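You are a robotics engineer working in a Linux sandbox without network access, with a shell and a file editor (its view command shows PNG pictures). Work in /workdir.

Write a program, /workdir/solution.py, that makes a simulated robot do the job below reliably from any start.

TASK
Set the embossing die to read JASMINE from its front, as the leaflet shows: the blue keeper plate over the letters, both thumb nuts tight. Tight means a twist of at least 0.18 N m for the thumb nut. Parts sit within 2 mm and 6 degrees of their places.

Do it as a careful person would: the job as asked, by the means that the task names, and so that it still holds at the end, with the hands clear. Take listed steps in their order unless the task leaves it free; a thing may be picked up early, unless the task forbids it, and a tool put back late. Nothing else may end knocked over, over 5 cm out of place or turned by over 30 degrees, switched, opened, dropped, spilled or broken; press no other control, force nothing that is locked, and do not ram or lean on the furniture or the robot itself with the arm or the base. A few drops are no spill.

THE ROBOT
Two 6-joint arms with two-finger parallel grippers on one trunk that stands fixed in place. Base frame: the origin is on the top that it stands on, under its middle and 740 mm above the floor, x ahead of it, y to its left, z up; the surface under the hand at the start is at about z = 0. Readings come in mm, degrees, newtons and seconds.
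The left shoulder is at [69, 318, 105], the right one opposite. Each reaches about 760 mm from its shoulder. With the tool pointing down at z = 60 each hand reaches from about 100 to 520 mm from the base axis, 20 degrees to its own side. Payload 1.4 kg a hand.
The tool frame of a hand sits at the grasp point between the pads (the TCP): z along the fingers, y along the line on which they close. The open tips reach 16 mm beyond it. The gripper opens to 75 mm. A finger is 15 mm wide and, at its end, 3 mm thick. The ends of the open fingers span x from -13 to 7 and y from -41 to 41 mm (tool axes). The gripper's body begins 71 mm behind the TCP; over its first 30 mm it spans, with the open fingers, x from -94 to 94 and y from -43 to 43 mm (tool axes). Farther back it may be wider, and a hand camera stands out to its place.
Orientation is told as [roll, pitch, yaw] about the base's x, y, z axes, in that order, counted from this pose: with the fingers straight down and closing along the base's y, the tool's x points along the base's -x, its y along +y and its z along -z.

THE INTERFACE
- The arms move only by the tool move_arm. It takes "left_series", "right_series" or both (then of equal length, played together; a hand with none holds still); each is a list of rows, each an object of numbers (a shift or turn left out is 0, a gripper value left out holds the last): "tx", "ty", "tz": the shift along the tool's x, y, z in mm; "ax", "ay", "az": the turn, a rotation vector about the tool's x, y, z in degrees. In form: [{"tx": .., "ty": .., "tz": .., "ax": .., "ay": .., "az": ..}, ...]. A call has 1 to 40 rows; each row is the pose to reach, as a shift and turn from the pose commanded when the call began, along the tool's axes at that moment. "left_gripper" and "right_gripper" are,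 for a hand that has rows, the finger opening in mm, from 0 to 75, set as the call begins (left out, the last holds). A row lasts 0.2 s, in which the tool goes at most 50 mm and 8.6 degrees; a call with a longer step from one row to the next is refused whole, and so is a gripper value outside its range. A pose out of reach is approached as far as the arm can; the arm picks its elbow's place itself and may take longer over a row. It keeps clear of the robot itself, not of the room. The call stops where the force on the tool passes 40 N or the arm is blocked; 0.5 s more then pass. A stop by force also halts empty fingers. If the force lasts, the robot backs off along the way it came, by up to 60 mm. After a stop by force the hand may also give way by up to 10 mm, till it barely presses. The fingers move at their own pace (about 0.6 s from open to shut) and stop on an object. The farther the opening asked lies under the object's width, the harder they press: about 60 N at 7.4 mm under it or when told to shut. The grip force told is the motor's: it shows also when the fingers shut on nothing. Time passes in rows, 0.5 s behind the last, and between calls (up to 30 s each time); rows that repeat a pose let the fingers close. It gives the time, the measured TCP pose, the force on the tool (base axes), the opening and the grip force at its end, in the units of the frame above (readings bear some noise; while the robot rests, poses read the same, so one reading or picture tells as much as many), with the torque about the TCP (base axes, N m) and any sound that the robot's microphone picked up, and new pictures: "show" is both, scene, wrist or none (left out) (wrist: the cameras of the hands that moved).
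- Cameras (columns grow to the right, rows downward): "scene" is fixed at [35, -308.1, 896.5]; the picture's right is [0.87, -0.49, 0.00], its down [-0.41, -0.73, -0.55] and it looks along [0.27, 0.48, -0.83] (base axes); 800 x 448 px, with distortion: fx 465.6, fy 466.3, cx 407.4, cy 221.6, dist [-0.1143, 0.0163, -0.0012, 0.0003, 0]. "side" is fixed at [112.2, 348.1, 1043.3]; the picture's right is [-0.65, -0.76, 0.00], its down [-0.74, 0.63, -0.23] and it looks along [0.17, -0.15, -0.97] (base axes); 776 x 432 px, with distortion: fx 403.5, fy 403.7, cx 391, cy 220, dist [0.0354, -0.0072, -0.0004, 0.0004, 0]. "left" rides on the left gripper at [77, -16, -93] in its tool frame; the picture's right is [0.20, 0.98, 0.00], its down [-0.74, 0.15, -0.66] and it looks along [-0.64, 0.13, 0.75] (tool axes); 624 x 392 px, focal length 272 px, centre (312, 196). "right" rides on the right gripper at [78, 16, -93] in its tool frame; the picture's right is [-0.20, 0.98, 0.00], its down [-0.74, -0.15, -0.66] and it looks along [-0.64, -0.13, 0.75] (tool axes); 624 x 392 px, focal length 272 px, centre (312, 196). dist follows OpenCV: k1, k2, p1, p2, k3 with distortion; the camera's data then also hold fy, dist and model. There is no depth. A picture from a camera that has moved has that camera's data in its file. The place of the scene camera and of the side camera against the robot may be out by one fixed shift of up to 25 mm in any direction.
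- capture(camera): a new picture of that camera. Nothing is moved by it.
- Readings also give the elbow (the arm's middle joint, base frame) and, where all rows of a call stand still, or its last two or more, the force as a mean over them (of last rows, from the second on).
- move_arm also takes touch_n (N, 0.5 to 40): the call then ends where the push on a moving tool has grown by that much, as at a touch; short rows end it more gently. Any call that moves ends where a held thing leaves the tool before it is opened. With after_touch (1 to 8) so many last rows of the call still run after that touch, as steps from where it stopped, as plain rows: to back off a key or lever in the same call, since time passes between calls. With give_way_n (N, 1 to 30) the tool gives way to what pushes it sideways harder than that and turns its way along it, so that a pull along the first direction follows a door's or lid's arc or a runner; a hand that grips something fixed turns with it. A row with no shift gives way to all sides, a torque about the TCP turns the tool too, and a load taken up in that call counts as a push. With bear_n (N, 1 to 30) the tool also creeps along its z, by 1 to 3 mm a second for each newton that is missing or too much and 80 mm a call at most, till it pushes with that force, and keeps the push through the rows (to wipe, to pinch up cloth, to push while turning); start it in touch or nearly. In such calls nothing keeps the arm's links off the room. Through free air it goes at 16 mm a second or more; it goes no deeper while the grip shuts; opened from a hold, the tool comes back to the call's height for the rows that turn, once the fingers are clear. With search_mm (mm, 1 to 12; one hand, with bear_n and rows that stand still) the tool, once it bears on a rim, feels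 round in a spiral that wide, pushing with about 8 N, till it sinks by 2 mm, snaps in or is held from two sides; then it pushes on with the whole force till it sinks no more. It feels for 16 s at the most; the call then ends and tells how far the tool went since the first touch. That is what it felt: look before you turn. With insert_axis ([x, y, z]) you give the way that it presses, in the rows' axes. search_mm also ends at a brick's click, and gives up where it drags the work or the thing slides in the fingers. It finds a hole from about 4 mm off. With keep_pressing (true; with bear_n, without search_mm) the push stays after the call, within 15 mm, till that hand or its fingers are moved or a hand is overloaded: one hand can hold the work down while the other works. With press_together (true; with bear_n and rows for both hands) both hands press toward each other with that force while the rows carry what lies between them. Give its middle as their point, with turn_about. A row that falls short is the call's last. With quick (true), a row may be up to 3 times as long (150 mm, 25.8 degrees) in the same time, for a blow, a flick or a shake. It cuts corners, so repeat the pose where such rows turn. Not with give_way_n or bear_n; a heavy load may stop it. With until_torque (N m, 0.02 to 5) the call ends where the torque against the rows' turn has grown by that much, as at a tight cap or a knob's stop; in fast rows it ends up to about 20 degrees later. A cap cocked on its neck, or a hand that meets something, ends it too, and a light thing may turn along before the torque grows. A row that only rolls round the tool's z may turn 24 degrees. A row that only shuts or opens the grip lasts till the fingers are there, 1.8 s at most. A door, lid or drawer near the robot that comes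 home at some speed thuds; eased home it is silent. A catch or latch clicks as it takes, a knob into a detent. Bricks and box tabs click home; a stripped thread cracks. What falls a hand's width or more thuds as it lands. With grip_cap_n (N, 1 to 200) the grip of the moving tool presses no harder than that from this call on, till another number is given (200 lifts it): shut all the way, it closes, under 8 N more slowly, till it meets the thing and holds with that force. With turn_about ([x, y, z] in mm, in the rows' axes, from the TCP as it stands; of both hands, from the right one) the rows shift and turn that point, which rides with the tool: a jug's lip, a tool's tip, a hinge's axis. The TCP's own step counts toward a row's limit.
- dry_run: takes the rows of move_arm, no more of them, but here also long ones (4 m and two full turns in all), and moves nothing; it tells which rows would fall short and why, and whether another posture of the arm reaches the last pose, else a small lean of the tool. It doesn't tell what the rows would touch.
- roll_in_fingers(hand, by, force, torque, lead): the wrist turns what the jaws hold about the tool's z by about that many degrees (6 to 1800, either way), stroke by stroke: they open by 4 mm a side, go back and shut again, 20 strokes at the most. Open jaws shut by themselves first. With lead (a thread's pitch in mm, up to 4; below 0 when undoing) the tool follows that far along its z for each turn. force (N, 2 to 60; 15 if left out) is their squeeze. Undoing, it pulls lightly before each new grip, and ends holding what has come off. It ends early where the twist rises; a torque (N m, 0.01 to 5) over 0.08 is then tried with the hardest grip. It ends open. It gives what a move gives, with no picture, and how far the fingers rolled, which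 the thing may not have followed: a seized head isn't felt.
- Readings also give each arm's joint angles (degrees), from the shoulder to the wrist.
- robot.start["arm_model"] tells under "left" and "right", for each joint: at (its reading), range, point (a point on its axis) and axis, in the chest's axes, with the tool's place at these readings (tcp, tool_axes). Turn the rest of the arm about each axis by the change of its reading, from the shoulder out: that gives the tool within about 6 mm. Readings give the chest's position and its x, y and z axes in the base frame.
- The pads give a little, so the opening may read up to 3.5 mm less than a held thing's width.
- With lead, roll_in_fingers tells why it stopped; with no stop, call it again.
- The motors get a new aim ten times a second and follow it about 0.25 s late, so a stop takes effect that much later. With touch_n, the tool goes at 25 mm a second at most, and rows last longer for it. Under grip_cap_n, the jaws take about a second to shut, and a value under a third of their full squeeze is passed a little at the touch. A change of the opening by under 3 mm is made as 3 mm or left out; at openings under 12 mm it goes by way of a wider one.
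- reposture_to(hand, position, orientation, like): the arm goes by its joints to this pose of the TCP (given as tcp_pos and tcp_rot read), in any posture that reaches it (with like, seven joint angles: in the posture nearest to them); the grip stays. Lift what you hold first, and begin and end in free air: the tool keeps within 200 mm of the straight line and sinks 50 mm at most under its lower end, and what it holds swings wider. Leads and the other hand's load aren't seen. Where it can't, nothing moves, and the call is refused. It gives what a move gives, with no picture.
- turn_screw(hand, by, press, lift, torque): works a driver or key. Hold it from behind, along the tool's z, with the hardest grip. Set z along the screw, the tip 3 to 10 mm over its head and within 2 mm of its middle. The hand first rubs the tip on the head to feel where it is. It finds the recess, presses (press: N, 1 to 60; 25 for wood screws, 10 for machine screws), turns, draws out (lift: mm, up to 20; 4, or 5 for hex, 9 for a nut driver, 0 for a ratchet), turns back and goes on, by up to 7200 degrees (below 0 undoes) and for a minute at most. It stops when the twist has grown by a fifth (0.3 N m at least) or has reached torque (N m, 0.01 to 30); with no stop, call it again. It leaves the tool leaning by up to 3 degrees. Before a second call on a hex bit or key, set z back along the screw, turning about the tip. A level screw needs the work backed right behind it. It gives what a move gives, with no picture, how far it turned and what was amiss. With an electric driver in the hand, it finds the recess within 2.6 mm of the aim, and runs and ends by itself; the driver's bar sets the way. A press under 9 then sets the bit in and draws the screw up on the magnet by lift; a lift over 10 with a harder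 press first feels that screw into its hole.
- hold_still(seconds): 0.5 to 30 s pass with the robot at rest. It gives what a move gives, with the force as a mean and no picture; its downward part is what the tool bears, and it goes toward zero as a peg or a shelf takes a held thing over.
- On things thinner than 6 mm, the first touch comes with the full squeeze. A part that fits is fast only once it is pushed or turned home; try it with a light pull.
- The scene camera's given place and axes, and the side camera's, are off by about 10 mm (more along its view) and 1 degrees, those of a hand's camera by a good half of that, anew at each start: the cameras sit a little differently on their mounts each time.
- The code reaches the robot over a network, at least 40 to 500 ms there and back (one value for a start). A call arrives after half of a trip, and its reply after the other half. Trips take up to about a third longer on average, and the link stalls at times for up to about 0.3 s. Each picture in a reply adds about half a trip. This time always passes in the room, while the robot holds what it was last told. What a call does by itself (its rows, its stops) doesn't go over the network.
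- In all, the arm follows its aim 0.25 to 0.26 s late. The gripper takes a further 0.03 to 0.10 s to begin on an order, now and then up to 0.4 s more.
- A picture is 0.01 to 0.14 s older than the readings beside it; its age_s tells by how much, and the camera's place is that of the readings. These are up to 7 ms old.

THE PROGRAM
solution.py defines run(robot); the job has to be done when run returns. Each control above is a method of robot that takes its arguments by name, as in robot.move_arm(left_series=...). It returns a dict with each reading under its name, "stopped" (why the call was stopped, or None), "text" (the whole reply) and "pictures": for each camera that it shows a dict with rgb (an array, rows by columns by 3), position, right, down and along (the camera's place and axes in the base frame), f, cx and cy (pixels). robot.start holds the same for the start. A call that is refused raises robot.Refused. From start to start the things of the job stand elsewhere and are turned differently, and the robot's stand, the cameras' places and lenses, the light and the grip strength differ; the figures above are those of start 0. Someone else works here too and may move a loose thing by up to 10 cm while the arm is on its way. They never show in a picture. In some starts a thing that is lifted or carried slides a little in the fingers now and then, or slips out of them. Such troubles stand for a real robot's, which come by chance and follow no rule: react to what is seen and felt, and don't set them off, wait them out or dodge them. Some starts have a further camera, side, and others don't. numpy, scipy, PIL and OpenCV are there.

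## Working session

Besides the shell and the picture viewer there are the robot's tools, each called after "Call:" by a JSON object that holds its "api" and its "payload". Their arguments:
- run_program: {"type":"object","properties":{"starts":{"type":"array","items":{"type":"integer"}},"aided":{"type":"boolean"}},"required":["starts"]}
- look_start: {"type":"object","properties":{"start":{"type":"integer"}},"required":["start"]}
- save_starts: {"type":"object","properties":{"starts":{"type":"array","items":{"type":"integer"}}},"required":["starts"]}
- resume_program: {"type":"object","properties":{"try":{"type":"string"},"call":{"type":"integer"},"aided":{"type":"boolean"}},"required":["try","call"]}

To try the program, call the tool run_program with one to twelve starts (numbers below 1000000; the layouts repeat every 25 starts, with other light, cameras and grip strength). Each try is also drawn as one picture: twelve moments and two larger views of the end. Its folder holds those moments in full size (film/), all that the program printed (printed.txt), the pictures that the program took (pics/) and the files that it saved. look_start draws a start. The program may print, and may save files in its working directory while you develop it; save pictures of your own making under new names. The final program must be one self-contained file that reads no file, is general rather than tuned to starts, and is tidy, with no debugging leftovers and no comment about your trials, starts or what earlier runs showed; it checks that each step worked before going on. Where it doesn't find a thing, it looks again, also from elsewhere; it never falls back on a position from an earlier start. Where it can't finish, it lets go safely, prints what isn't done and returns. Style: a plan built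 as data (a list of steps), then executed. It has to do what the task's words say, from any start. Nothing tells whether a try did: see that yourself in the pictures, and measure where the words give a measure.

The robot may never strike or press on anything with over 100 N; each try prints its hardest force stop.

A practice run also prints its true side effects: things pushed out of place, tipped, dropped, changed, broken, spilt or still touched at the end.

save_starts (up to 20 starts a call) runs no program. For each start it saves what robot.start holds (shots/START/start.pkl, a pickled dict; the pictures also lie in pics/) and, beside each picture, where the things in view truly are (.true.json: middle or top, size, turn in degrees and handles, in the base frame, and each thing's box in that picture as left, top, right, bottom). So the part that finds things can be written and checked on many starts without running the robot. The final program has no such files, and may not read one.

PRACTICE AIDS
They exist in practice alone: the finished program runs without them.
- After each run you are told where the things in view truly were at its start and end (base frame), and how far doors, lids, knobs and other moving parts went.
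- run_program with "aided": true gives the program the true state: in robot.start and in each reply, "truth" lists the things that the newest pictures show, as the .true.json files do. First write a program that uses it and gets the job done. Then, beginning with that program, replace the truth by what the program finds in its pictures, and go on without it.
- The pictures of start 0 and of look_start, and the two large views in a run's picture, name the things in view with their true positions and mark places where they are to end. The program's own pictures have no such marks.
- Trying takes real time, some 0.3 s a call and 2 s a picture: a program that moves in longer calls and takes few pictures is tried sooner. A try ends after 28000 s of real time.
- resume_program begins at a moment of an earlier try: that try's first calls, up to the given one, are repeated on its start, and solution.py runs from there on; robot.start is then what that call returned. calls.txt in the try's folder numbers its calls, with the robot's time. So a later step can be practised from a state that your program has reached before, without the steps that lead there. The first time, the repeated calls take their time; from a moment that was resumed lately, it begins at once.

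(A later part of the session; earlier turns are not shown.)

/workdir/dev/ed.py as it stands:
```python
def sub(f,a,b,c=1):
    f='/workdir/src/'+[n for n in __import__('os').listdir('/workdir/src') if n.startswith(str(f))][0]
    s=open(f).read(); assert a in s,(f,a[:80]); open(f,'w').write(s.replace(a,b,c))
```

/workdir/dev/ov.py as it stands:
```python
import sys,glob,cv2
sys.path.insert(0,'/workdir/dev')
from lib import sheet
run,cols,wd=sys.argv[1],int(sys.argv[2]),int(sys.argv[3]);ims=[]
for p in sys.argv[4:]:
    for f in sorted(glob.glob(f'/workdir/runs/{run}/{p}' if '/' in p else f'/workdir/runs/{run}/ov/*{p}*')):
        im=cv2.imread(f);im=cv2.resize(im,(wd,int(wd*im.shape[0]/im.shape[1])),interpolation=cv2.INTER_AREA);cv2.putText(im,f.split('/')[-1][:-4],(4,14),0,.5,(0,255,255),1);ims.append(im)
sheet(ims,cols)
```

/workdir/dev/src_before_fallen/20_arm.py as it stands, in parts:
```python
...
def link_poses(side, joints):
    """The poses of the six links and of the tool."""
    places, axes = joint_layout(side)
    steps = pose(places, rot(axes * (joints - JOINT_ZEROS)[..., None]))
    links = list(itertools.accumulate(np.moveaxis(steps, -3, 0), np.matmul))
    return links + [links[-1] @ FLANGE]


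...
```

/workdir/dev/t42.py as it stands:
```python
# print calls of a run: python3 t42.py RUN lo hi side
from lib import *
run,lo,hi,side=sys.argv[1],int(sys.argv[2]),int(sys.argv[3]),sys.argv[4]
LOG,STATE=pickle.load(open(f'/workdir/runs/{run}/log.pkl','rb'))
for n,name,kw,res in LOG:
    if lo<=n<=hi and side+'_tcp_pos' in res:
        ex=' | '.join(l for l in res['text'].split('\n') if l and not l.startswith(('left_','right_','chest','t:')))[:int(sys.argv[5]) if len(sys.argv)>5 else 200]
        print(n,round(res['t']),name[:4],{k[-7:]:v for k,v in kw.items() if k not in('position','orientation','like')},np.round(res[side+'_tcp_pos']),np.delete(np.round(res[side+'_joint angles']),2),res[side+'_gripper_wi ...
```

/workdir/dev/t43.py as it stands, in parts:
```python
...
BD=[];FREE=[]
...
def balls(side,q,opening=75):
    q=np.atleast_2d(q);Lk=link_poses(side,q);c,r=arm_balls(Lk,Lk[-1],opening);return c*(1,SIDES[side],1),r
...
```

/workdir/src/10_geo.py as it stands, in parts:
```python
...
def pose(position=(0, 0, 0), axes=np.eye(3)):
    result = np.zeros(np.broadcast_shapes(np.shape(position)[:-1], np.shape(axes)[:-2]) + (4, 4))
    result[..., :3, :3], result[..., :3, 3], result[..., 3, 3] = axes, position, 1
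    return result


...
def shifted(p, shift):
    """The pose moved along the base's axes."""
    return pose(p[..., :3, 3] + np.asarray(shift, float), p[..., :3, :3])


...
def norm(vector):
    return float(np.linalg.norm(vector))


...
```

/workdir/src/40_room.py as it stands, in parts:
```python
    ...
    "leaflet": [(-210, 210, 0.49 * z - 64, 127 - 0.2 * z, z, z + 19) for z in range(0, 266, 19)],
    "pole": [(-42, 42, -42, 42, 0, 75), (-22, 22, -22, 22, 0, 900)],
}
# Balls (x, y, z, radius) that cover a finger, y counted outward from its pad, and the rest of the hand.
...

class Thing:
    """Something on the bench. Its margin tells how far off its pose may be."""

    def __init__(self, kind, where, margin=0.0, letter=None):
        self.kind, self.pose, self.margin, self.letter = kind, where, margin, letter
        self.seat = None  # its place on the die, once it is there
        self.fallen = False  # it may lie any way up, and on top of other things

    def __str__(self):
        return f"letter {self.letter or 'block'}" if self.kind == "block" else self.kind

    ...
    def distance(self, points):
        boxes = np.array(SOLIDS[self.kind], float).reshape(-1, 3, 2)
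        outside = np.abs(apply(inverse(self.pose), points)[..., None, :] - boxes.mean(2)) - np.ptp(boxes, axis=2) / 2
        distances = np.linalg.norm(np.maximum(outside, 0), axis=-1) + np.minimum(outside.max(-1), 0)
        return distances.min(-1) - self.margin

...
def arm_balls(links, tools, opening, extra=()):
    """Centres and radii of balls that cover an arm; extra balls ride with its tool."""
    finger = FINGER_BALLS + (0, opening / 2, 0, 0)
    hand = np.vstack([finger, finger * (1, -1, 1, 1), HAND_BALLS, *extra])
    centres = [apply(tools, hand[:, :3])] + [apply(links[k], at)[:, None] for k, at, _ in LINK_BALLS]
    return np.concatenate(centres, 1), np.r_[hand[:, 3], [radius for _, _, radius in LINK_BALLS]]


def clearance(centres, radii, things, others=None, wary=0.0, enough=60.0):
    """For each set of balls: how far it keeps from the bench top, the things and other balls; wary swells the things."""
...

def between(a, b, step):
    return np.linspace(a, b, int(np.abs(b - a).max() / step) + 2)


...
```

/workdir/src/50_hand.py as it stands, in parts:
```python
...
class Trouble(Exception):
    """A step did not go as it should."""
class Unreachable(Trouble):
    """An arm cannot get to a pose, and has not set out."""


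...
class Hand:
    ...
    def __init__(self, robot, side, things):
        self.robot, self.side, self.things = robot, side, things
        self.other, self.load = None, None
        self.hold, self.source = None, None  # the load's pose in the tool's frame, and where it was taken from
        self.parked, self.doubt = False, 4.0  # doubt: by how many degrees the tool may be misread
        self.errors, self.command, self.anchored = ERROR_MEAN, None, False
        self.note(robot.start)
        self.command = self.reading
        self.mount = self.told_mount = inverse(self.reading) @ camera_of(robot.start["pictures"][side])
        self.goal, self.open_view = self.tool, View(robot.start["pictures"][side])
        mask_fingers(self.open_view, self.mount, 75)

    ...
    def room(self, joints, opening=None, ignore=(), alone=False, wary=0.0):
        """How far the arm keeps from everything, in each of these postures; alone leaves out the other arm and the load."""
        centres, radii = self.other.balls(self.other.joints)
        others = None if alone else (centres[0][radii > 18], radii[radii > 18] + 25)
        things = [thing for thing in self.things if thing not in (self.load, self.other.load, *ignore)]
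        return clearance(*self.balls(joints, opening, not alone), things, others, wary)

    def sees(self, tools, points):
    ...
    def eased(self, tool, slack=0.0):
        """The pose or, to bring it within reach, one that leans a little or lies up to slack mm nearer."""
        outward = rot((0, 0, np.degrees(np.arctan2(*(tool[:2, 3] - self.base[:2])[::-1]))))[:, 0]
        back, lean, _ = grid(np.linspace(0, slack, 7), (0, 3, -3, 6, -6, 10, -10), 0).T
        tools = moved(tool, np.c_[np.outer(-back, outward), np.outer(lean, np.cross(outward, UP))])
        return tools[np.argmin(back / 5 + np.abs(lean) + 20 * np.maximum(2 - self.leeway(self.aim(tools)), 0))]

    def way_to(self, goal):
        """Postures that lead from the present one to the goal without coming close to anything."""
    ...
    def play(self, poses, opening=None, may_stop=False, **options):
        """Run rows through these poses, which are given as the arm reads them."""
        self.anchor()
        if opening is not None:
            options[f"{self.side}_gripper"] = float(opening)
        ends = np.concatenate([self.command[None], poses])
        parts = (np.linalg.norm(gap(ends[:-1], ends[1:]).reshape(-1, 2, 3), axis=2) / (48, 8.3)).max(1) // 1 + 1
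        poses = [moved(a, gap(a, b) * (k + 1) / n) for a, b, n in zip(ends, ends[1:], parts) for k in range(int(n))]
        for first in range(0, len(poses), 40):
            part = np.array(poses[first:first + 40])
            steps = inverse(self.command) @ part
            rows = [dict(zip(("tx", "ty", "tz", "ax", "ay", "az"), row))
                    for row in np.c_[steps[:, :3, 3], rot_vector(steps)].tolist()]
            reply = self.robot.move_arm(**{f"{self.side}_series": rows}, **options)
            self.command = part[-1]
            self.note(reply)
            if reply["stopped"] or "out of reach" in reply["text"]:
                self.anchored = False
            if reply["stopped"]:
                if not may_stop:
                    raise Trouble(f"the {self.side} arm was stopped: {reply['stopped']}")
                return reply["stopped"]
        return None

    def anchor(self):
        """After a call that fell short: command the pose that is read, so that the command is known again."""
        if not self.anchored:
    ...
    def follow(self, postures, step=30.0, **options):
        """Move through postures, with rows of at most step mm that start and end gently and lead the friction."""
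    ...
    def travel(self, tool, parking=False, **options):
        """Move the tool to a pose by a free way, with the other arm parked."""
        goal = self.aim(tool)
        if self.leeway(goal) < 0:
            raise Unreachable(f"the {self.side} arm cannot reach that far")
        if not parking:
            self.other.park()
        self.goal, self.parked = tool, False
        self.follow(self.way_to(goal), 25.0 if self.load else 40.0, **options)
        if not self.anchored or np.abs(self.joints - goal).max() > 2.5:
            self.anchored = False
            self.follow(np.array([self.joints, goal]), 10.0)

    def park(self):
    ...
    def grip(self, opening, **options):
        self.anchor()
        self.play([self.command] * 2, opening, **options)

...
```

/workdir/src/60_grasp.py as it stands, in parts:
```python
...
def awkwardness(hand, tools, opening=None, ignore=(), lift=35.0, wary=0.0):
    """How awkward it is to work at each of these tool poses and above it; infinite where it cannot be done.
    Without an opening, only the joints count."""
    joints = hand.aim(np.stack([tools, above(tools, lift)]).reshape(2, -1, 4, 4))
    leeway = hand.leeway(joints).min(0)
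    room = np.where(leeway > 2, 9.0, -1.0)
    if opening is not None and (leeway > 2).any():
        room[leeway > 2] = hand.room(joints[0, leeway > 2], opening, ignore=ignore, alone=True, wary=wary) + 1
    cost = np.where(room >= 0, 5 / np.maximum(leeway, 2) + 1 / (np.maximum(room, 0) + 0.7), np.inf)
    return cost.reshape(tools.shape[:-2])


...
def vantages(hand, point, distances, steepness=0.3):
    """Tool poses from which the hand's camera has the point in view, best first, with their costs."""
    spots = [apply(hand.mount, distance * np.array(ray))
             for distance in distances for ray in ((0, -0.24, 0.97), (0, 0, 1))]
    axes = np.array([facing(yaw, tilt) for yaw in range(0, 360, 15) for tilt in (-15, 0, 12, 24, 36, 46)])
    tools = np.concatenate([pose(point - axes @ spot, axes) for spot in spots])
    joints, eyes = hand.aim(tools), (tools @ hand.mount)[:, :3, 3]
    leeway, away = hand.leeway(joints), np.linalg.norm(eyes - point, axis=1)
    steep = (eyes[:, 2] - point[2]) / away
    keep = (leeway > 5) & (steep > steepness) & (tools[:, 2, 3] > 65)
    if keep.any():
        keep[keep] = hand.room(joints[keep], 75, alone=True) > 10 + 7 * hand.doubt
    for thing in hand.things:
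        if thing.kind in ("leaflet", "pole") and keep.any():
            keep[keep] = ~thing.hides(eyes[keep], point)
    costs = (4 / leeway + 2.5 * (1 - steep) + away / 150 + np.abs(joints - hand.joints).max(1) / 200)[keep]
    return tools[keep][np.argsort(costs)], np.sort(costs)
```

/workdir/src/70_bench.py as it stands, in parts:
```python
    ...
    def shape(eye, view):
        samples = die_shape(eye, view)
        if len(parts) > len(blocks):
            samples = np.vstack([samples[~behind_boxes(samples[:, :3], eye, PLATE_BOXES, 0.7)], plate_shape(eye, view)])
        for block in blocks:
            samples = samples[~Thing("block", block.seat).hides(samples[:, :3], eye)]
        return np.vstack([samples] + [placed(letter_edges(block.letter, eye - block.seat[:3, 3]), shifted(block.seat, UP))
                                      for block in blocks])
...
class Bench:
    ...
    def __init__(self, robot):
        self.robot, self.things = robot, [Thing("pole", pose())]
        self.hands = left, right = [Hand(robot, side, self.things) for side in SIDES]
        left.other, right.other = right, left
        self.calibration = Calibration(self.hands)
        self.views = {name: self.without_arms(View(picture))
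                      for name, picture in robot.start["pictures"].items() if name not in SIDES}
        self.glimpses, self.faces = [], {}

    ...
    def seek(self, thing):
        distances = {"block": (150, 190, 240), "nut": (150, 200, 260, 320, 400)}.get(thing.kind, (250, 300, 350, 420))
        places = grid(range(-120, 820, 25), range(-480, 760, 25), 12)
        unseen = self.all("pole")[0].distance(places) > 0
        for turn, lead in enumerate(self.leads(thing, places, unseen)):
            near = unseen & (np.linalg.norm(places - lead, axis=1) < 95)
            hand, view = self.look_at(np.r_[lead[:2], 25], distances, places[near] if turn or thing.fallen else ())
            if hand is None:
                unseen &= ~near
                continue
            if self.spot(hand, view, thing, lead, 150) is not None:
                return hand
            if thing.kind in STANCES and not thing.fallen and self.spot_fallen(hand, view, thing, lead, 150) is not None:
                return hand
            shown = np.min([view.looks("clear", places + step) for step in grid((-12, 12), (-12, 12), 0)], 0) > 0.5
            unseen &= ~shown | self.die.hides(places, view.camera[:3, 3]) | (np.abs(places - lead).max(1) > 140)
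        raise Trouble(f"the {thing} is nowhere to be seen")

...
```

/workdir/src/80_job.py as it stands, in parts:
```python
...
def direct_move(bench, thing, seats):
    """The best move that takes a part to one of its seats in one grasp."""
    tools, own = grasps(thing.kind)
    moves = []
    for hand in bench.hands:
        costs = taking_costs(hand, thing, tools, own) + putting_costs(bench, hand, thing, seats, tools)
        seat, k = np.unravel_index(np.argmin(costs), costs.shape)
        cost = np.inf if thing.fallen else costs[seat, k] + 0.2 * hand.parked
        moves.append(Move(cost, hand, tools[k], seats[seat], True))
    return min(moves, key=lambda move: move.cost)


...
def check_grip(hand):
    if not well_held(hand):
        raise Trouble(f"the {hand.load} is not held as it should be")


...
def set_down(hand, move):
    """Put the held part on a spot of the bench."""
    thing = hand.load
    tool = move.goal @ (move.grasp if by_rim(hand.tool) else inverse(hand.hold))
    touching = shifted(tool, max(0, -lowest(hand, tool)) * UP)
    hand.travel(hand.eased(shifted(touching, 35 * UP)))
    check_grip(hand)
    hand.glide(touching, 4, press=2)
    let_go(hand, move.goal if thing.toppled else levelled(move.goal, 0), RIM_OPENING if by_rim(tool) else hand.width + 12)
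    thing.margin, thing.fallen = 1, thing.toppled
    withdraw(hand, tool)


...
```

```bash
cd /workdir; cp -r src dev/src_before_keepout; cd dev; python3 - <<'E'
from ed import sub
sub(40,'''    "pole": [(-42, 42, -42, 42, 0, 75), (-22, 22, -22, 22, 0, 900)],
''','''    "stand": [(-44, 44, -44, 44, 0, 110), (-192, -140, -26, 26, 548, 900)]
             + [(-0.35 * z - 14, 53 - 0.35 * z, -26, 26, z, z + 40) for z in range(110, 550, 40)]
             + [(24, 96, y - 102, y + 102, 0, 14) for y in (-300, 300)],
''')
sub(40,'''

class Thing:''','''
ARM_FEET = np.array([(60, y, z) for y in (-300, 300) for z in (40, 105)])


class Thing:''')
sub(40,'''def between(a, b, step):''','''def own_clearance(centres, radii):
    """For each set of balls: how far the hand keeps from its own upper arm and from the feet of both arms."""
    hand, radii, upper_arm = centres[:, :-len(LINK_BALLS), None], radii[:-len(LINK_BALLS)], centres[:, None, -len(LINK_BALLS):][:, :, :3]
    return (np.minimum(np.linalg.norm(hand - upper_arm, axis=-1).min(2) - 68,
                       np.linalg.norm(hand - ARM_FEET, axis=-1).min(2) - 76) - radii).min(1)


def between(a, b, step):''')
sub(50,'''"""An arm cannot get to a pose, and has not set out."""''','''"""An arm cannot get to a pose."""''')
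sub(50,'''        self.errors, self.command, self.anchored = ERROR_MEAN, None, False
''','''        self.shyness = 0.0  # grows whenever the robot finds that the hand comes too close to its body
        self.errors, self.command, self.anchored = ERROR_MEAN, None, False
''')
sub(50,'''        return clearance(*self.balls(joints, opening, not alone), things, others, wary)
''','''        balls = self.balls(joints, opening, not alone)
        return np.minimum(clearance(*balls, things, others, wary), own_clearance(*balls) - self.shyness)
''')
sub(50,'''            if reply["stopped"] or "out of reach" in reply["text"]:
                self.anchored = False
            if reply["stopped"]:
                if not may_stop:
                    raise Trouble(f"the {self.side} arm was stopped: {reply['stopped']}")
                return reply["stopped"]
        return None
''','''            if reply["stopped"] or "out of reach" in reply["text"]:
                self.anchored = False
                self.shyness = min(24.0, self.shyness + 6 * ("would meet" in reply["text"]))
                if reply["stopped"] and not may_stop:
                    raise Trouble(f"the {self.side} arm was stopped: {reply['stopped']}")
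                if norm(gap(self.reading, poses[-1])[:3]) > 16 and not may_stop:
                    raise Unreachable(f"the {self.side} arm falls short")
                return reply["stopped"]
        return None
''')
sub(50,'''        self.follow(self.way_to(goal), 25.0 if self.load else 40.0, **options)
        if not self.anchored or np.abs(self.joints - goal).max() > 2.5:
            self.anchored = False
            self.follow(np.array([self.joints, goal]), 10.0)
''','''        for tolerance in (2.5, 5, 5):
            way = self.way_to(goal)
            with contextlib.suppress(Unreachable):
                self.follow(way, 25.0 if self.load else 40.0, **options)
            if np.abs(self.joints - goal).max() < tolerance:
                return
            self.anchored = False
        raise Unreachable(f"the {self.side} arm falls short")
''')
sub(60,'''        room[leeway > 2] = hand.room(joints[0, leeway > 2], opening, ignore=ignore, alone=True, wary=wary) + 1
''','''        room[leeway > 2] = np.minimum(*[hand.room(postures[leeway > 2], opening, ignore=ignore, alone=True, wary=wary)
                                        for postures in joints]) + 1
''')
sub(60,'''("leaflet", "pole")''','''("leaflet", "stand")''')
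sub(70,'''Thing("pole", pose())''','''Thing("stand", pose())''')
sub(70,'''self.all("pole")[0].distance(places) > 0''','''self.all("stand")[0].distance(places) > 0''')
sub(90,'''    for hand in bench.hands:
        thing, lost''','''    for hand in bench.hands:
        if hand.load:
            hand.grip(0, may_stop=True)
        thing, lost''')
sub(80,'''    hand.travel(hand.eased(shifted(touching, 35 * UP)))
    check_grip(hand)
''','''    hand.travel(hand.eased(shifted(touching, 35 * UP)))
    if hand.width < 5:
        raise Trouble(f"the {thing} has slipped from the fingers")
''')
E
grep -n pole ../src/* *.py | grep -v "^t4[3-8]" | head; cat t43.py | head -30; cat lib.py | head -40
```

```text
e6.py:35:        unseen = self.all("pole")[0].distance(places) > 0
t14.py:5:    r=R();r.start=start(s);things=[Thing('pole',pose()),Thing('die',flat(*L[s]['die'][:2],24,L[s]['die'][2]))]
t31.py:4:    c,r=h.balls(q);o={t.kind:round(float((t.distance(c[0])-r).min())) for t in h.things if t.kind in('leaflet','pole','die','tray','plate')}
x2.py:7:        s.r=Spy(robot);s.things=[Thing('pole',pose())];s.die=Thing('die',die);s.things.append(s.die);s.blocks={}
from lib import *
import re,collections
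D=pickle.load(open('/workdir/runs/045_start0/keep.pkl','rb'))
why=collections.Counter(re.search(r'\(row \d+: ([^;]*)',r['t2'])[1] if r.get('k2',-1)>=0 else str((min(r['k'],1),r.get('k2'))) for r in D)
BD=[];FREE=[]
for r in D:
    FREE+=[(r['side'],q) for q in (r['Q'][:r['k']] if r['k']>=0 else r['Q'] if r['k']==-1 else [])]
    if 'F' in r and r['k2']>=max(0,len(r['F'])-14) and 'body' in r['t2'].split(';')[0]:BD.append((r['side'],r['F'][r['k2']]))
def balls(side,q,opening=75):
    q=np.atleast_2d(q);Lk=link_poses(side,q);c,r=arm_balls(Lk,Lk[-1],opening);return c*(1,SIDES[side],1),r
if __name__=='__main__':
    print(why,len(BD),len(FREE))
    P=[];Bq=[]
    for s,q in BD:
        c,r=balls(s,q);c=c[0]
        dp=np.hypot(c[:,0],c[:,1])-r
        hb=np.arange(len(r))<len(r)-10
        db=np.where(hb,np.hypot(np.hypot(c[:,0]-60,c[:,1]-300),np.maximum(c[:,2]-105,0))-r,999)
        (P if dp.min()<db.min() else Bq).append((dp.min(),dp.argmin(),c[dp.argmin(),2],db.min(),db.argmin(),c[db.argmin(),2]))
    P,Bq=np.array(P),np.array(Bq)
    print(len(P),np.percentile(P[:,0],[0,5,25,50,75,90,95,100]));print(len(Bq),np.percentile(Bq[:,3],[0,5,25,50,75,90,95,100]))
    nf=2*len(FINGER_BALLS);nh=nf+len(HAND_BALLS)
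    def grp(X,d,i,z):return [(X[m,d],X[m,z]) for m in (X[:,i]<nf,(X[:,i]>=nf)&(X[:,i]<nf+14),(X[:,i]>=nf+14)&(X[:,i]<nh),X[:,i]>=nh)]
    sheet([plot(grp(P,0,1,2),(-20,160),(0,520),(500,420),'pole: dist vs z; blue finger red body green cam black link'),plot(grp(Bq,3,4,5),(-20,160),(0,520),(500,420),'base')],2)
import glob,pickle,json,sys,time
for _f in sorted(glob.glob('/workdir/src/*.py')): exec(compile(open(_f).read(),_f,'exec'))
np.set_printoptions(precision=2,suppress=True,linewidth=170)
def truth(s):
    d={}
    for f in glob.glob(f'/workdir/shots/{s}/pics/*.true.json'):
        for t in json.load(open(f))['things']: d[(t['name'],tuple(t['centre']))]=t
    return list(d.values())
def start(s): return pickle.load(open(f'/workdir/shots/{s}/start.pkl','rb'))
def rpy(r): return Rotation.from_euler('xyz',r,degrees=True).as_matrix()@TOOL_DOWN
def tcp(res,h): return pose(res[h+'_tcp_pos'],rpy(res[h+'_tcp_rot']))
def nominal(h):
    s=1 if h=='left' else -1
    R=np.array([[0.2036*s,0.979,0],[-0.7388,0.1536*s,-0.6563],[-0.6425,0.1338*s,0.7545]]).T
    return pose((77.5,-16*s,-92.8),Rotation.from_matrix(R).as_matrix())
def load(r): return pickle.load(open(f'/workdir/runs/{r}/log.pkl','rb'))
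def draw(v,items,sc=1.5,gam=.7,box=None):
    x0,y0,x1,y1=box or (0,0,v.rgb.shape[1],v.rgb.shape[0])
    im=v.rgb*(.6+.4*v.clear[...,None])
    im=(255*(cv2.resize(im[y0:y1,x0:x1,::-1],None,fx=sc,fy=sc,interpolation=cv2.INTER_CUBIC).clip(0,255)/255)**gam).astype(np.uint8)
    for k,(shape,P) in enumerate(items):
        S=shape(apply(inverse(P),v.camera[:3,3]),v)
        for u in v.project(apply(P,S[:,:3])): 
            u=np.rint(((u-(x0,y0))+.5)*sc-.5).astype(int)
            if 0<=u[0]<im.shape[1]-1 and 0<=u[1]<im.shape[0]-1: im[u[1]:u[1]+1+(sc>=2),u[0]:u[0]+1+(sc>=2)]=[(0,0,255),(0,255,0),(255,0,255)][k%3]
    return im
def sheet(ims,cols,name='/workdir/dev/m.png'):
    h=max(i.shape[0] for i in ims);w=max(i.shape[1] for i in ims)
    ims=[np.pad(i,((0,h-i.shape[0]),(0,w-i.shape[1]),(0,0))) for i in ims]
    while len(ims)%cols:ims.append(ims[0]*0)
    cv2.imwrite(name,np.vstack([np.hstack(ims[i:i+cols]) for i in range(0,len(ims),cols)]))
def plot(series,xr,yr,size=(260,200),title=''):
    im=np.full((size[1],size[0],3),255,np.uint8);f=lambda x,y:(int((x-xr[0])/(xr[1]-xr[0])*size[0]),int((yr[1]-y)/(yr[1]-yr[0])*size[1]))
    cv2.line(im,f(xr[0],0),f(xr[1],0),(180,)*3);cv2.line(im,f(0,yr[0]),f(0,yr[1]),(180,)*3);cv2.rectangle(im,(0,0),(size[0]-1,size[1]-1),(0,0,0))
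    for k,(xs,ys) in enumerate(series):
        for x,y in zip(xs,ys):cv2.circle(im,f(x,y),2,[(255,0,0),(0,0,255),(0,150,0),(0,0,0)][k%4],-1)
    cv2.putText(im,title,(3,12),0,.4,(0,0,0));return im
```

```bash
cd /workdir/dev; cat > t49.py <<'E'
from t43 import *
def room(S):
    out=[]
    for s in SIDES:
        q=np.array([q for t,q in S if t==s]);Lk=link_poses(s,q);c,r=arm_balls(Lk,Lk[-1],75)
        out.append(np.c_[(Thing('stand',pose()).distance(c.reshape(-1,3)).reshape(c.shape[:2])-r).min(1),own_clearance(c,r)])
    return np.vstack(out)
B=room(BD);F=room(FREE)
print('BD',np.percentile(B.min(1),[5,25,50,75,90,95,98,100]).round())
print('FREE share neg',(F.min(1)<0).mean())
print(room([(s,np.array((-w,-18,108,65,90,0.))) for s in SIDES for w in (50,70,90,110)]))
E
python3 t49.py; (python3 t18.py 0 1 2 3 4 5 6 7 8 9 10 11 12 > /tmp/a.txt 2>&1 &  python3 t18.py 13 14 15 16 17 18 19 20 21 22 23 24 > /tmp/b.txt 2>&1; wait); cat /tmp/a.txt /tmp/b.txt
```

```text
BD [-27. -16. -11.  -7.   4.   9.  14.  45.]
FREE share neg 0.033459906187178916
[[101.77  64.05]
 [101.77  64.05]
 [101.77  64.05]
 [101.77  64.05]
 [101.77  64.05]
 [101.77  64.05]
 [101.77  64.05]
 [101.77  64.05]]
0 | Jl8:1.7 Al8:1.7 Sl8:1.7 Ml8:1.9 Il8:1.7 Nl0:2.8 El8:2.0 plr24:2.6 nul0:2.0 [l240/0] nur0:1.9 [l235/0] 21s
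1 nur66:6.9@480,-160> pll66:8.6@390,-190> | Jl16:2.0 Al16:2.1 Sl16:2.2 Ml24:2.4 Il24:2.4 Nl30:3.1 El30:3.2 plr24:2.9 nur10:2.2 [l235/0] nul45:3.4 [l105/45] 41s
2 nur66:7.2@480,-160> pll66:8.8@480,-250> | Jl16:2.0 Al16:2.1 Sl16:2.2 Ml24:2.4 Il24:2.4 Nl8:3.6@180,-10> Nl30:2.9 El30:3.2 plr24:2.9 nur10:2.2 [l235/0] nur40:3.2 [l105/45] 48s
3 nur66:7.1@480,-160> nul28:4.8@330,-10> plr66:7.9@570,-190> | Er35:4.5 Nr30:3.5 Ir30:2.9 Mr24:2.4 Sr24:2.5 Ar24:2.3 Jr24:2.4 plr24:2.9 nur10:2.2 [r225/10] nur45:3.4 [r80/45] 46s
4 | Jl8:1.8 Al16:2.1 Sl8:2.0 Ml35:4.6 Il16:2.2 Nl44:4.3@480,410> Nl8:1.9 El35:4.5 pll0:1.9 nul0:1.8 [l235/0] nul0:1.8 [l240/0] 21s
5 pll40:6.2@360,-100> nul66:7.2@480,-220> | Jl16:2.0 Al16:2.1 Sl16:2.2 Ml0:3.3@240,50> Ml24:2.3 Il24:2.4 Nl30:3.0 El30:3.2 pll24:2.8 nur10:2.2 [l235/0] nur40:3.2 [l105/45] 53s
6 | Jl8:1.7 Al8:2.0 Sl8:1.9 Ml30:3.0 Il16:2.1 Nl38:5.9 El30:3.0 pll0:1.8 nul0:1.7 [l235/0] nul0:1.7 [l245/0] 20s
7 pll44:6.5@450,-160> nur66:7.1@450,-250> | Er38:5.8 Nr35:4.4 Ir30:2.9 Mr24:2.6 Sr24:2.4 Ar24:2.3 Jr16:2.3 plr24:3.0 nur10:2.2 [r225/10] nur45:3.4 [r75/45] 37s
8 nur66:6.9@480,-160> nul66:7.5@510,80> plr66:9.3@570,-190> | Er35:4.9 Nl8:5.2@150,-70> Nr35:4.4 Ir30:2.9 Mr24:2.6 Sr24:2.4 Ar24:2.4 Jr16:2.3 plr24:3.0 nur10:2.3 [r225/10] nur45:3.5 [r75/45] 50s
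9 | Jl8:1.7 Al8:1.7 Sl8:1.9 Ml8:1.9 Il8:1.9 Nl8:1.8 El8:1.8 plr24:2.6 nul0:1.9 [l240/0] nur0:1.9 [l230/0] 20s
10 nul66:6.9@480,-190> plr66:7.9@600,-280> | Jl16:2.0 Al16:2.1 Sl16:2.2 Ml24:2.4 Il24:2.4 Nl0:3.7@180,-40> Nl30:2.9 El30:3.2 plr24:2.9 nur10:2.2 [l235/0] nur40:3.2 [l105/45] 34s
11 | Jl8:1.7 Al8:2.1 Sl8:1.9 Ml30:3.0 Il16:2.1 Nl38:5.9 El30:3.0 pll0:1.8 nul0:1.7 [l235/0] nul0:1.7 [l245/0] 13s
12 nur66:6.9@510,-220> nul66:7.1@450,-130> pll66:8.9@540,-340> | Er35:4.8 Nr35:4.4 Ir30:2.9 Mr24:2.5 Sr24:2.7 Ar24:2.4 Jr24:2.4 plr24:2.9 nur10:2.3 [r225/10] nur45:3.4 [r75/45] 37s
13 | El8:2.9 Nl8:2.7 Il8:1.9 Ml8:2.0 Sl8:1.8 Al8:1.7 Jl8:1.7 pll16:2.5 nul0:1.8 [l240/0] nul0:2.0 [l235/0] 19s
14 | El8:3.1 Nl16:3.2@300,590> Nl8:1.9 Il8:2.2 Ml16:3.0 Sl8:2.0 Al8:1.8 Jl8:1.8 pll24:2.7 nul0:1.7 [l240/0] nul0:1.9 [l235/0] 21s
15 nur66:6.8@450,-100> plr66:7.7@570,-190> | Jl16:2.0 Al16:2.1 Sl16:2.2 Ml24:2.4 Il24:2.4 Nl0:3.7@180,-40> Nl30:2.9 El30:3.2 plr24:2.9 nur10:2.2 [l235/0] nur40:3.4 [l105/45] 50s
16 | El8:2.1 Nl8:2.3 Il8:1.8 Ml8:2.0 Sl8:1.8 Al8:1.8 Jl8:1.7 pll8:2.3 nul0:1.7 [l245/0] nul34:2.9 [r205/0] 22s
17 nur66:6.8@510,-220> nur66:6.9@450,-130> pll66:8.8@420,-220> | Er35:4.9 Nr0:5.2@180,-100> Nr35:4.4 Ir30:2.9 Ml8:3.3@180,140> Mr24:2.5 Sr24:2.4 Ar24:2.3 Jr16:2.2 plr24:3.0 nur10:2.3 [r225/10] nur45:3.4 [r75/45] 60s
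18 | El0:2.5 Nl8:2.3 Il8:2.0 Ml8:2.1 Sl8:1.9 Al8:1.8 Jl8:1.8 pll16:2.4 nul0:1.7 [l240/0] nul0:1.8 [l235/0] 19s
19 | El30:3.9 Nl42:4.4@450,440> Nl8:1.7 Il16:2.1 Ml35:4.8 Sl8:1.9 Al16:2.0 Jl8:1.8 pll0:1.8 nul0:1.7 [l235/0] nul0:1.7 [l245/0] 22s
20 nur66:6.8@480,-190> nur66:6.9@420,-130> plr66:9.0@600,-310> | Er35:4.9 Nr35:4.4 Ir30:2.9 Mr24:2.5 Sr24:2.4 Ar24:2.3 Jr16:2.2 plr24:3.0 nur10:2.2 [r225/10] nur45:3.4 [r75/45] 50s
21 | El8:2.7 Nl8:2.4 Il8:1.9 Ml8:1.9 Sl8:1.7 Al8:1.7 Jl8:1.7 pll16:2.4 nul0:1.7 [l240/0] nul0:1.8 [l235/0] 19s
22 | El24:2.4 Nl30:3.4 Il16:2.0 Ml30:3.0 Sl8:1.8 Al8:1.8 Jl8:1.7 pll0:1.8 nul0:1.7 [l240/0] nul0:1.8 [l240/0] 23s
23 | El30:3.1 Nl40:4.2@480,410> Nl8:1.8 Il16:2.1 Ml35:4.7 Sl8:1.9 Al16:2.0 Jl8:1.8 pll0:1.9 nul0:1.7 [l235/0] nul0:1.7 [l240/0] 23s
24 | El8:3.0 Nl8:3.1 Il8:2.3 Ml16:2.9 Sl8:2.0 Al8:1.8 Jl8:1.8 pll24:2.7 nul0:1.7 [l240/0] nul0:1.7 [l235/0] 20s
```

```bash
cd /workdir/dev; python3 - <<'E'
from ed import sub
sub(50,'own_clearance(*balls) - self.shyness)','own_clearance(*balls) - self.shyness - wary)')
E
grep -n "" ../runs/044_start52/out.txt | sed -n '/fetch the far/,/set the letter/p' | cut -c1-230 | head -70; ls ../runs/044_start52/ov | head -60 | tr '\n' ' '
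```

```text
31:[59|163s] ===== fetch the far parts
32:[59|163s] move plate left cost 8.7 tilt 66 spot [ 540.  -160.    12.5] 0 rim True
33:[62|183s] spot l plate 20 [-5.78 -2.34 -0.08  0.1  -0.02  0.58] 0.86 396 [744. 153.  14.] 26 ([753.0, 138.0, 18.0], 24.0, 0)
34:[65|187s] again [-0.05  1.13  0.06  0.15 -0.08  0.1 ] 0.83 379
35:[68|194s] play 2 0 None w 10.6 54.1 [ 0.18 -0.6  -0.07] [-2.   0.7  1.7] 
36:[74|206s] spot l plate 150 [10.54  3.25  0.15 -0.04  0.15 -0.04] 0.87 406 [754. 156.  14.] 26 ([759.0, 139.0, 18.0], 24.0, 0)
37:[74|206s] move plate left cost 8.8 tilt 66 spot [ 540.  -160.    12.5] 0 rim True
38:[76|218s] spot l plate 20 [-3.18  1.78 -0.19  0.12 -0.1   0.34] 0.84 385 [751. 158.  14.] 26 ([759.0, 139.0, 18.0], 24.0, 0)
39:[78|221s] again [ 0.01 -2.09 -0.21  0.25 -0.08 -0.22] 0.81 368
40:[81|228s] play 2 0 None w 10.5 54.3 [ 0.18 -0.6  -0.04] [-2.2  0.1  3.6] 
41:[87|241s] spot l plate 150 [11.11  1.38 -0.21  0.06  0.01 -0.34] 0.95 445 [762. 159.  14.] 26 ([767.0, 141.0, 18.0], 24.0, 0)
42:[87|241s] move plate left cost 8.9 tilt 66 spot [ 540.  -190.    12.5] 0 rim True
43:[89|252s] spot l plate 20 [-3.79 -1.15  0.34  0.04 -0.13  0.26] 0.85 347 [759. 158.  14.] 26 ([767.0, 141.0, 18.0], 24.0, 0)
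44:[94|262s] again [-0.38 -1.33  0.4   0.14 -0.25 -0.07] 0.74 307
45:[97|269s] play 2 0 None w 9.0 53.9 [ 0.15 -0.73 -0.1 ] [-0.7  0.3  3. ] 
46:[104|290s] set down plate lean 0 [ 540.  -190.    12.5]
47:[107|306s] spot r plate 150 [42.57 25.99 -1.58  0.06  0.28 -6.52] 0.72 340 [ 583. -164.    0.] -7 ([578.0, -170.0, 4.0], -8.0, 0)
48:[107|306s] move nut right cost 17.3 tilt 66 spot [300. -40.   0.] 60 rim True
49:[109|316s] spot r nut 20 [-3.76 -2.24  0.1   0.42  0.26 -0.01] 0.99 78 [796. -41.   0.] 0 [([463.0, -99.0, 9.0], 171.0, 0), ([792.0, -51.0, 9.0], 21.0, 0)]
50:[109|316s] move nut right cost 17.2 tilt 66 spot [300. -40.   0.] 60 rim True
51:[111|323s] spot r nut 20 [-0.63 -0.38 -0.13  0.43  0.22 -0.01] 0.99 77 [796. -41.   0.] 0 [([463.0, -99.0, 9.0], 171.0, 0), ([792.0, -51.0, 9.0], 21.0, 0)]
52:[111|323s] move nut right cost 11.9 tilt 69 spot [ 480. -220.    0.] 30 rim True
53:[113|329s] spot r nut 20 [-1.02  0.26  0.27  0.47  0.37  0.01] 0.97 76 [794. -41.   0.] 0 [([463.0, -99.0, 9.0], 171.0, 0), ([792.0, -51.0, 9.0], 21.0, 0)]
54:[117|338s] again [ 0.12 -0.69  0.52  0.09 -0.02 -0.  ] 0.96 66
55:[121|346s] again [-0.12  0.58 -0.28 -0.05 -0.06 -0.  ] 0.99 69
56:[124|353s] play 2 0 None w 11.1 54.9 [-0.01 -0.06  0.01] [2.1 1.  1.4] 
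57:[131|370s] set down nut lean 0 [ 480. -220.    0.]
58:[133|374s] spot r nut 150 [ -1.58  -1.38  -6.09   0.49   0.17 -30.  ] 0.91 68 [ 478. -221.    0.] 0 [([463.0, -99.0, 9.0], 171.0, 0), ([473.0, -225.0, 9.0], 51.0, 0)]
59:[133|374s] done: fetch the far parts
60:[133|374s] ===== set the letter J
0012_spot_die.jpg 0014_spot_die.jpg 0016_spot_die.jpg 0018_spot_die.jpg 0020_spot_die.jpg 0022_spot_die.jpg 0024_spot_die.jpg 0031_spot_die.jpg 0033_spot_die.jpg 0035_spot_die.jpg 0037_spot_die.jpg 0039_spot_die.jpg 0041_spot_die.jpg 0043_spot_tray.jpg 0049_spot_plate.jpg 0052_fallen_nut.jpg 0052_spot_nut.jpg 0057_spot_nut.jpg 0059_spot_nut.jpg 0062_spot_plate.jpg 0065_again.jpg 0074_spot_plate.jpg 0076_spot_plate.jpg 0078_again.jpg 0087_spot_plate.jpg 0089_spot_plate.jpg 0094_again.jpg 0107_spot_plate.jpg 0109_spot_nut.jpg 0111_spot_nut.jpg 0113_spot_nut.jpg 0117_again.jpg 0121_again.jpg 0133_spot_nut.jpg 0135_fallen_block.jpg 0135_spot_block.jpg 0139_fallen_block.jpg 0139_spot_block.jpg 0141_fallen_block.jpg 0141_spot_block.jpg 0143_spot_block.jpg 0145_spot_block.jpg 0149_again.jpg 0153_die.jpg 0153_held.jpg 0156_die.jpg 0156_held.jpg 0162_spot_block.jpg 0166_again.jpg 0170_die.jpg 0170_held.jpg 0174_die.jpg 0174_held.jpg 0180_spot_block.jpg 0184_again.jpg 0188_die.jpg 0188_held.jpg 0192_die.jpg 0192_held.jpg 0195_die.jpg 
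```

```bash
cd /workdir; cd dev; python3 t42.py 044_start52 62 100 left 60 | cut -c1-150; grep -h "plr\|rim True" ../runs/04[34]*/out.txt | grep plate | head; grep -h -A8 "move plate.*rim True" ../runs/0[34]*/out.txt | grep "play 2 0" | cut -c1-90
```

```text
62 183 move {'show': 'wrist'} [608.  90.  73.] [ 25.  34. 110. -32. 118.  96.] 21.8 left joints allow a turn about the tool's z of: [210.0, -20.
63 185 move {'gripper': 22.0} [602.  87.  69.] [ 26.  34. 111. -31. 120.  96.] 21.8 left joints allow a turn about the tool's z of: [210.0, -20.
64 186 move {} [603.  88.  40.] [ 26.  38. 112. -37. 119.  97.] 21.8 left joints allow a turn about the tool's z of: [210.0, -20.
65 187 move {'show': 'wrist'} [603.  88.  40.] [ 26.  38. 112. -37. 119.  97.] 21.8 left joints allow a turn about the tool's z of: [210.0, -20.
66 190 move {} [617.  87.  35.] [ 25.  41. 108. -35. 118.  95.] 21.7 left joints allow a turn about the tool's z of: [210.0, -20.
67 193 move {} [630.  86.  35.] [ 24.  43. 104. -34. 117.  95.] 21.7 left joints allow a turn about the tool's z of: [210.0, -20.
68 194 move {'gripper': 0.0} [637.  84.  54.] [ 24.  43. 104. -38. 117.  95.] 10.6 left joints allow a turn about the tool's z of: [210.0, -20.
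69 196 move {'gripper': 22.0} [633.  86.  36.] [ 24.  44. 104. -35. 117.  95.] 21.6 left joints allow a turn about the tool's z of: [210.0, -20.
70 197 move {} [631.  90.  39.] [ 24.  42. 104. -34. 118.  95.] 21.7 left joints allow a turn about the tool's z of: [210.0, -20.
71 200 move {} [603.  88.  38.] [ 26.  39. 112. -38. 120.  96.] 21.7 left joints allow a turn about the tool's z of: [210.0, -20.
72 202 move {} [602.  86.  77.] [ 26.  33. 110. -30. 119.  96.] 21.7 left joints allow a turn about the tool's z of: [210.0, -20.
73 205 move {'gripper': 75.0} [636. 101. 112.] [ 25.  52.  42.  42. 118.  22.] 75.0 left joints allow a turn about the tool's z of: [140.0, -90.
74 206 move {'show': 'wrist'} [636. 101. 112.] [ 25.  52.  42.  42. 118.  22.] 75.0 left joints allow a turn about the tool's z of: [140.0, -90.
75 217 move {'gripper': 22.0} [613.  92.  73.] [ 24.  35. 109. -31. 118.  96.] 21.7 left joints allow a turn about the tool's z of: [210.0, -20.
76 218 move {'show': 'wrist'} [613.  92.  73.] [ 24.  35. 109. -31. 118.  96.] 21.7 left joints allow a turn about the tool's z of: [210.0, -20.
77 220 move {} [611.  91.  39.] [ 25.  39. 110. -37. 119.  96.] 21.7 left joints allow a turn about the tool's z of: [210.0, -20.
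78 221 move {'show': 'wrist'} [610.  91.  39.] [ 25.  39. 110. -37. 119.  96.] 21.7 left joints allow a turn about the tool's z of: [210.0, -20.
79 224 move {} [625.  89.  35.] [ 24.  42. 106. -35. 118.  95.] 21.6 left joints allow a turn about the tool's z of: [210.0, -20.
80 227 move {} [638.  88.  35.] [ 23.  44. 102. -33. 116.  94.] 21.6 left joints allow a turn about the tool's z of: [210.0, -20.
81 228 move {'gripper': 0.0} [647.  85.  57.] [ 23.  44. 101. -37. 117.  94.] 10.5 left joints allow a turn about the tool's z of: [210.0, -20.
82 230 move {'gripper': 22.0} [640.  88.  35.] [ 23.  44. 102. -33. 117.  94.] 21.3 left joints allow a turn about the tool's z of: [210.0, -20.
83 231 move {} [640.  92.  41.] [ 23.  44. 102. -34. 117.  95.] 21.6 left joints allow a turn about the tool's z of: [210.0, -20.
84 234 move {} [610.  90.  38.] [ 25.  40. 110. -38. 119.  96.] 21.6 left joints allow a turn about the tool's z of: [210.0, -20.
85 236 move {} [609.  89.  77.] [ 25.  34. 109. -30. 119.  96.] 21.6 left joints allow a turn about the tool's z of: [210.0, -20.
86 240 move {'gripper': 75.0} [641. 134. 113.] [ 19.  43.  60.  28. 104.   6.] 75.0 left joints allow a turn about the tool's z of: [120.0, -110
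87 241 move {'show': 'wrist'} [641. 135. 112.] [ 19.  43.  60.  28. 104.   6.] 75.0 left joints allow a turn about the tool's z of: [120.0, -110
88 251 move {'gripper': 22.0} [622. 103.  77.] [ 19.  35. 109. -33. 104.  89.] 22.0 left joints allow a turn about the tool's z of: [210.0, -20.
89 252 move {'show': 'wrist'} [622. 103.  76.] [ 19.  35. 109. -33. 104.  89.] 22.0 left joints allow a turn about the tool's z of: [210.0, -20.
90 253 move {'gripper': 22.0} [618. 102.  72.] [ 20.  35. 110. -34. 105.  89.] 22.0 left joints allow a turn about the tool's z of: [210.0, -20.
91 255 move {} [618. 102.  39.] [ 20.  40. 111. -40. 105.  89.] 22.0 left joints allow a turn about the tool's z of: [210.0, -20.
92 258 move {} [618. 102.  40.] [ 20.  40. 111. -40. 105.  89.] 22.0 left joints allow a turn about the tool's z of: [210.0, -20.
93 261 move {} [617. 102.  41.] [ 20.  39. 111. -40. 105.  89.] 22.0 left joints allow a turn about the tool's z of: [210.0, -20.
94 262 move {'show': 'wrist'} [617. 102.  41.] [ 20.  39. 111. -40. 105.  89.] 22.0 left joints allow a turn about the tool's z of: [210.0, -20.
95 265 move {} [631. 100.  35.] [ 19.  42. 106. -38. 104.  89.] 21.8 left joints allow a turn about the tool's z of: [210.0, -30.
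96 268 move {} [645.  96.  35.] [ 19.  44. 102. -35. 104.  89.] 21.8 left joints allow a turn about the tool's z of: [210.0, -20.
97 269 move {'gripper': 0.0} [657.  92.  68.] [ 19.  44. 101. -41. 104.  88.] 9.0 left joints allow a turn about the tool's z of: [210.0, -20.
98 274 move {} [616. 102. 159.] [ 20.  24. 104. -18. 105.  89.] 7.8 left joints allow a turn about the tool's z of: [210.0, -20.
99 278 move {} [ 411. -193.  144.] [ 58.  29.  99. -16. 116.  95.] 7.8 left joints allow a turn about the tool's z of: [210.0, -20.
100 281 move {} [ 412. -195.  112.] [ 58.  33. 102. -24. 116.  94.] 7.8 left joints allow a turn about the tool's z of: [210.0, -20.
[78|213s] move plate left cost 8.3 tilt 66 spot [ 480.  -250.    12.5] 150 rim True
[59|163s] move plate left cost 8.7 tilt 66 spot [ 540.  -160.    12.5] 0 rim True
[74|206s] move plate left cost 8.8 tilt 66 spot [ 540.  -160.    12.5] 0 rim True
[87|241s] move plate left cost 8.9 tilt 66 spot [ 540.  -190.    12.5] 0 rim True
[89|228s] move plate left cost 9.1 tilt 66 spot [ 420.  -220.    12.5] 120 rim True
[117|324s] play 2 0 None w 8.8 53.0 [ 0.42 -0.6  -0.05] [-1.1 -0.1  2.5] 
[100|281s] play 2 0 None w 0.0 40.5 [-0.01  0.05 -0.07] [-3.2 -1.7  4.2] 
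[122|349s] play 2 0 None w 0.0 41.0 [ 0.02 -0.02 -0.05] [-2.9 -1.9  4.1] 
[141|413s] play 2 0 None w 0.0 41.1 [-0.04  0.06 -0.06] [-1.8 -0.2  3.7] 
[159|472s] play 2 0 None w 9.0 53.4 [ 0.34 -0.76 -0.02] [-0.3  0.2  3.4] 
[112|306s] play 2 0 None w 8.8 53.0 [ 0.38 -0.63 -0.03] [-0.3 -0.3  3.2] 
[104|286s] play 2 0 None w 8.2 56.5 [-0.13 -0.85  0.12] [ 0.  -0.1  3. ] 
[88|250s] play 2 0 None w 10.2 55.7 [ 0.03 -0.75  0.01] [-0.6  0.   2.6] 
[68|194s] play 2 0 None w 10.6 54.1 [ 0.18 -0.6  -0.07] [-2.   0.7  1.7] 
[81|228s] play 2 0 None w 10.5 54.3 [ 0.18 -0.6  -0.04] [-2.2  0.1  3.6] 
[97|269s] play 2 0 None w 9.0 53.9 [ 0.15 -0.73 -0.1 ] [-0.7  0.3  3. ] 
[103|268s] play 2 0 None w 8.4 57.1 [-0.13 -0.82  0.15] [-1.1  2.   2.5] 
```

```bash
cd /workdir; rm -f dev/m.png; python3 dev/ov.py 044_start52 2 800 0065_again 0078_again 0094_again 0074_spot_plate
```

```text
(no output)
```

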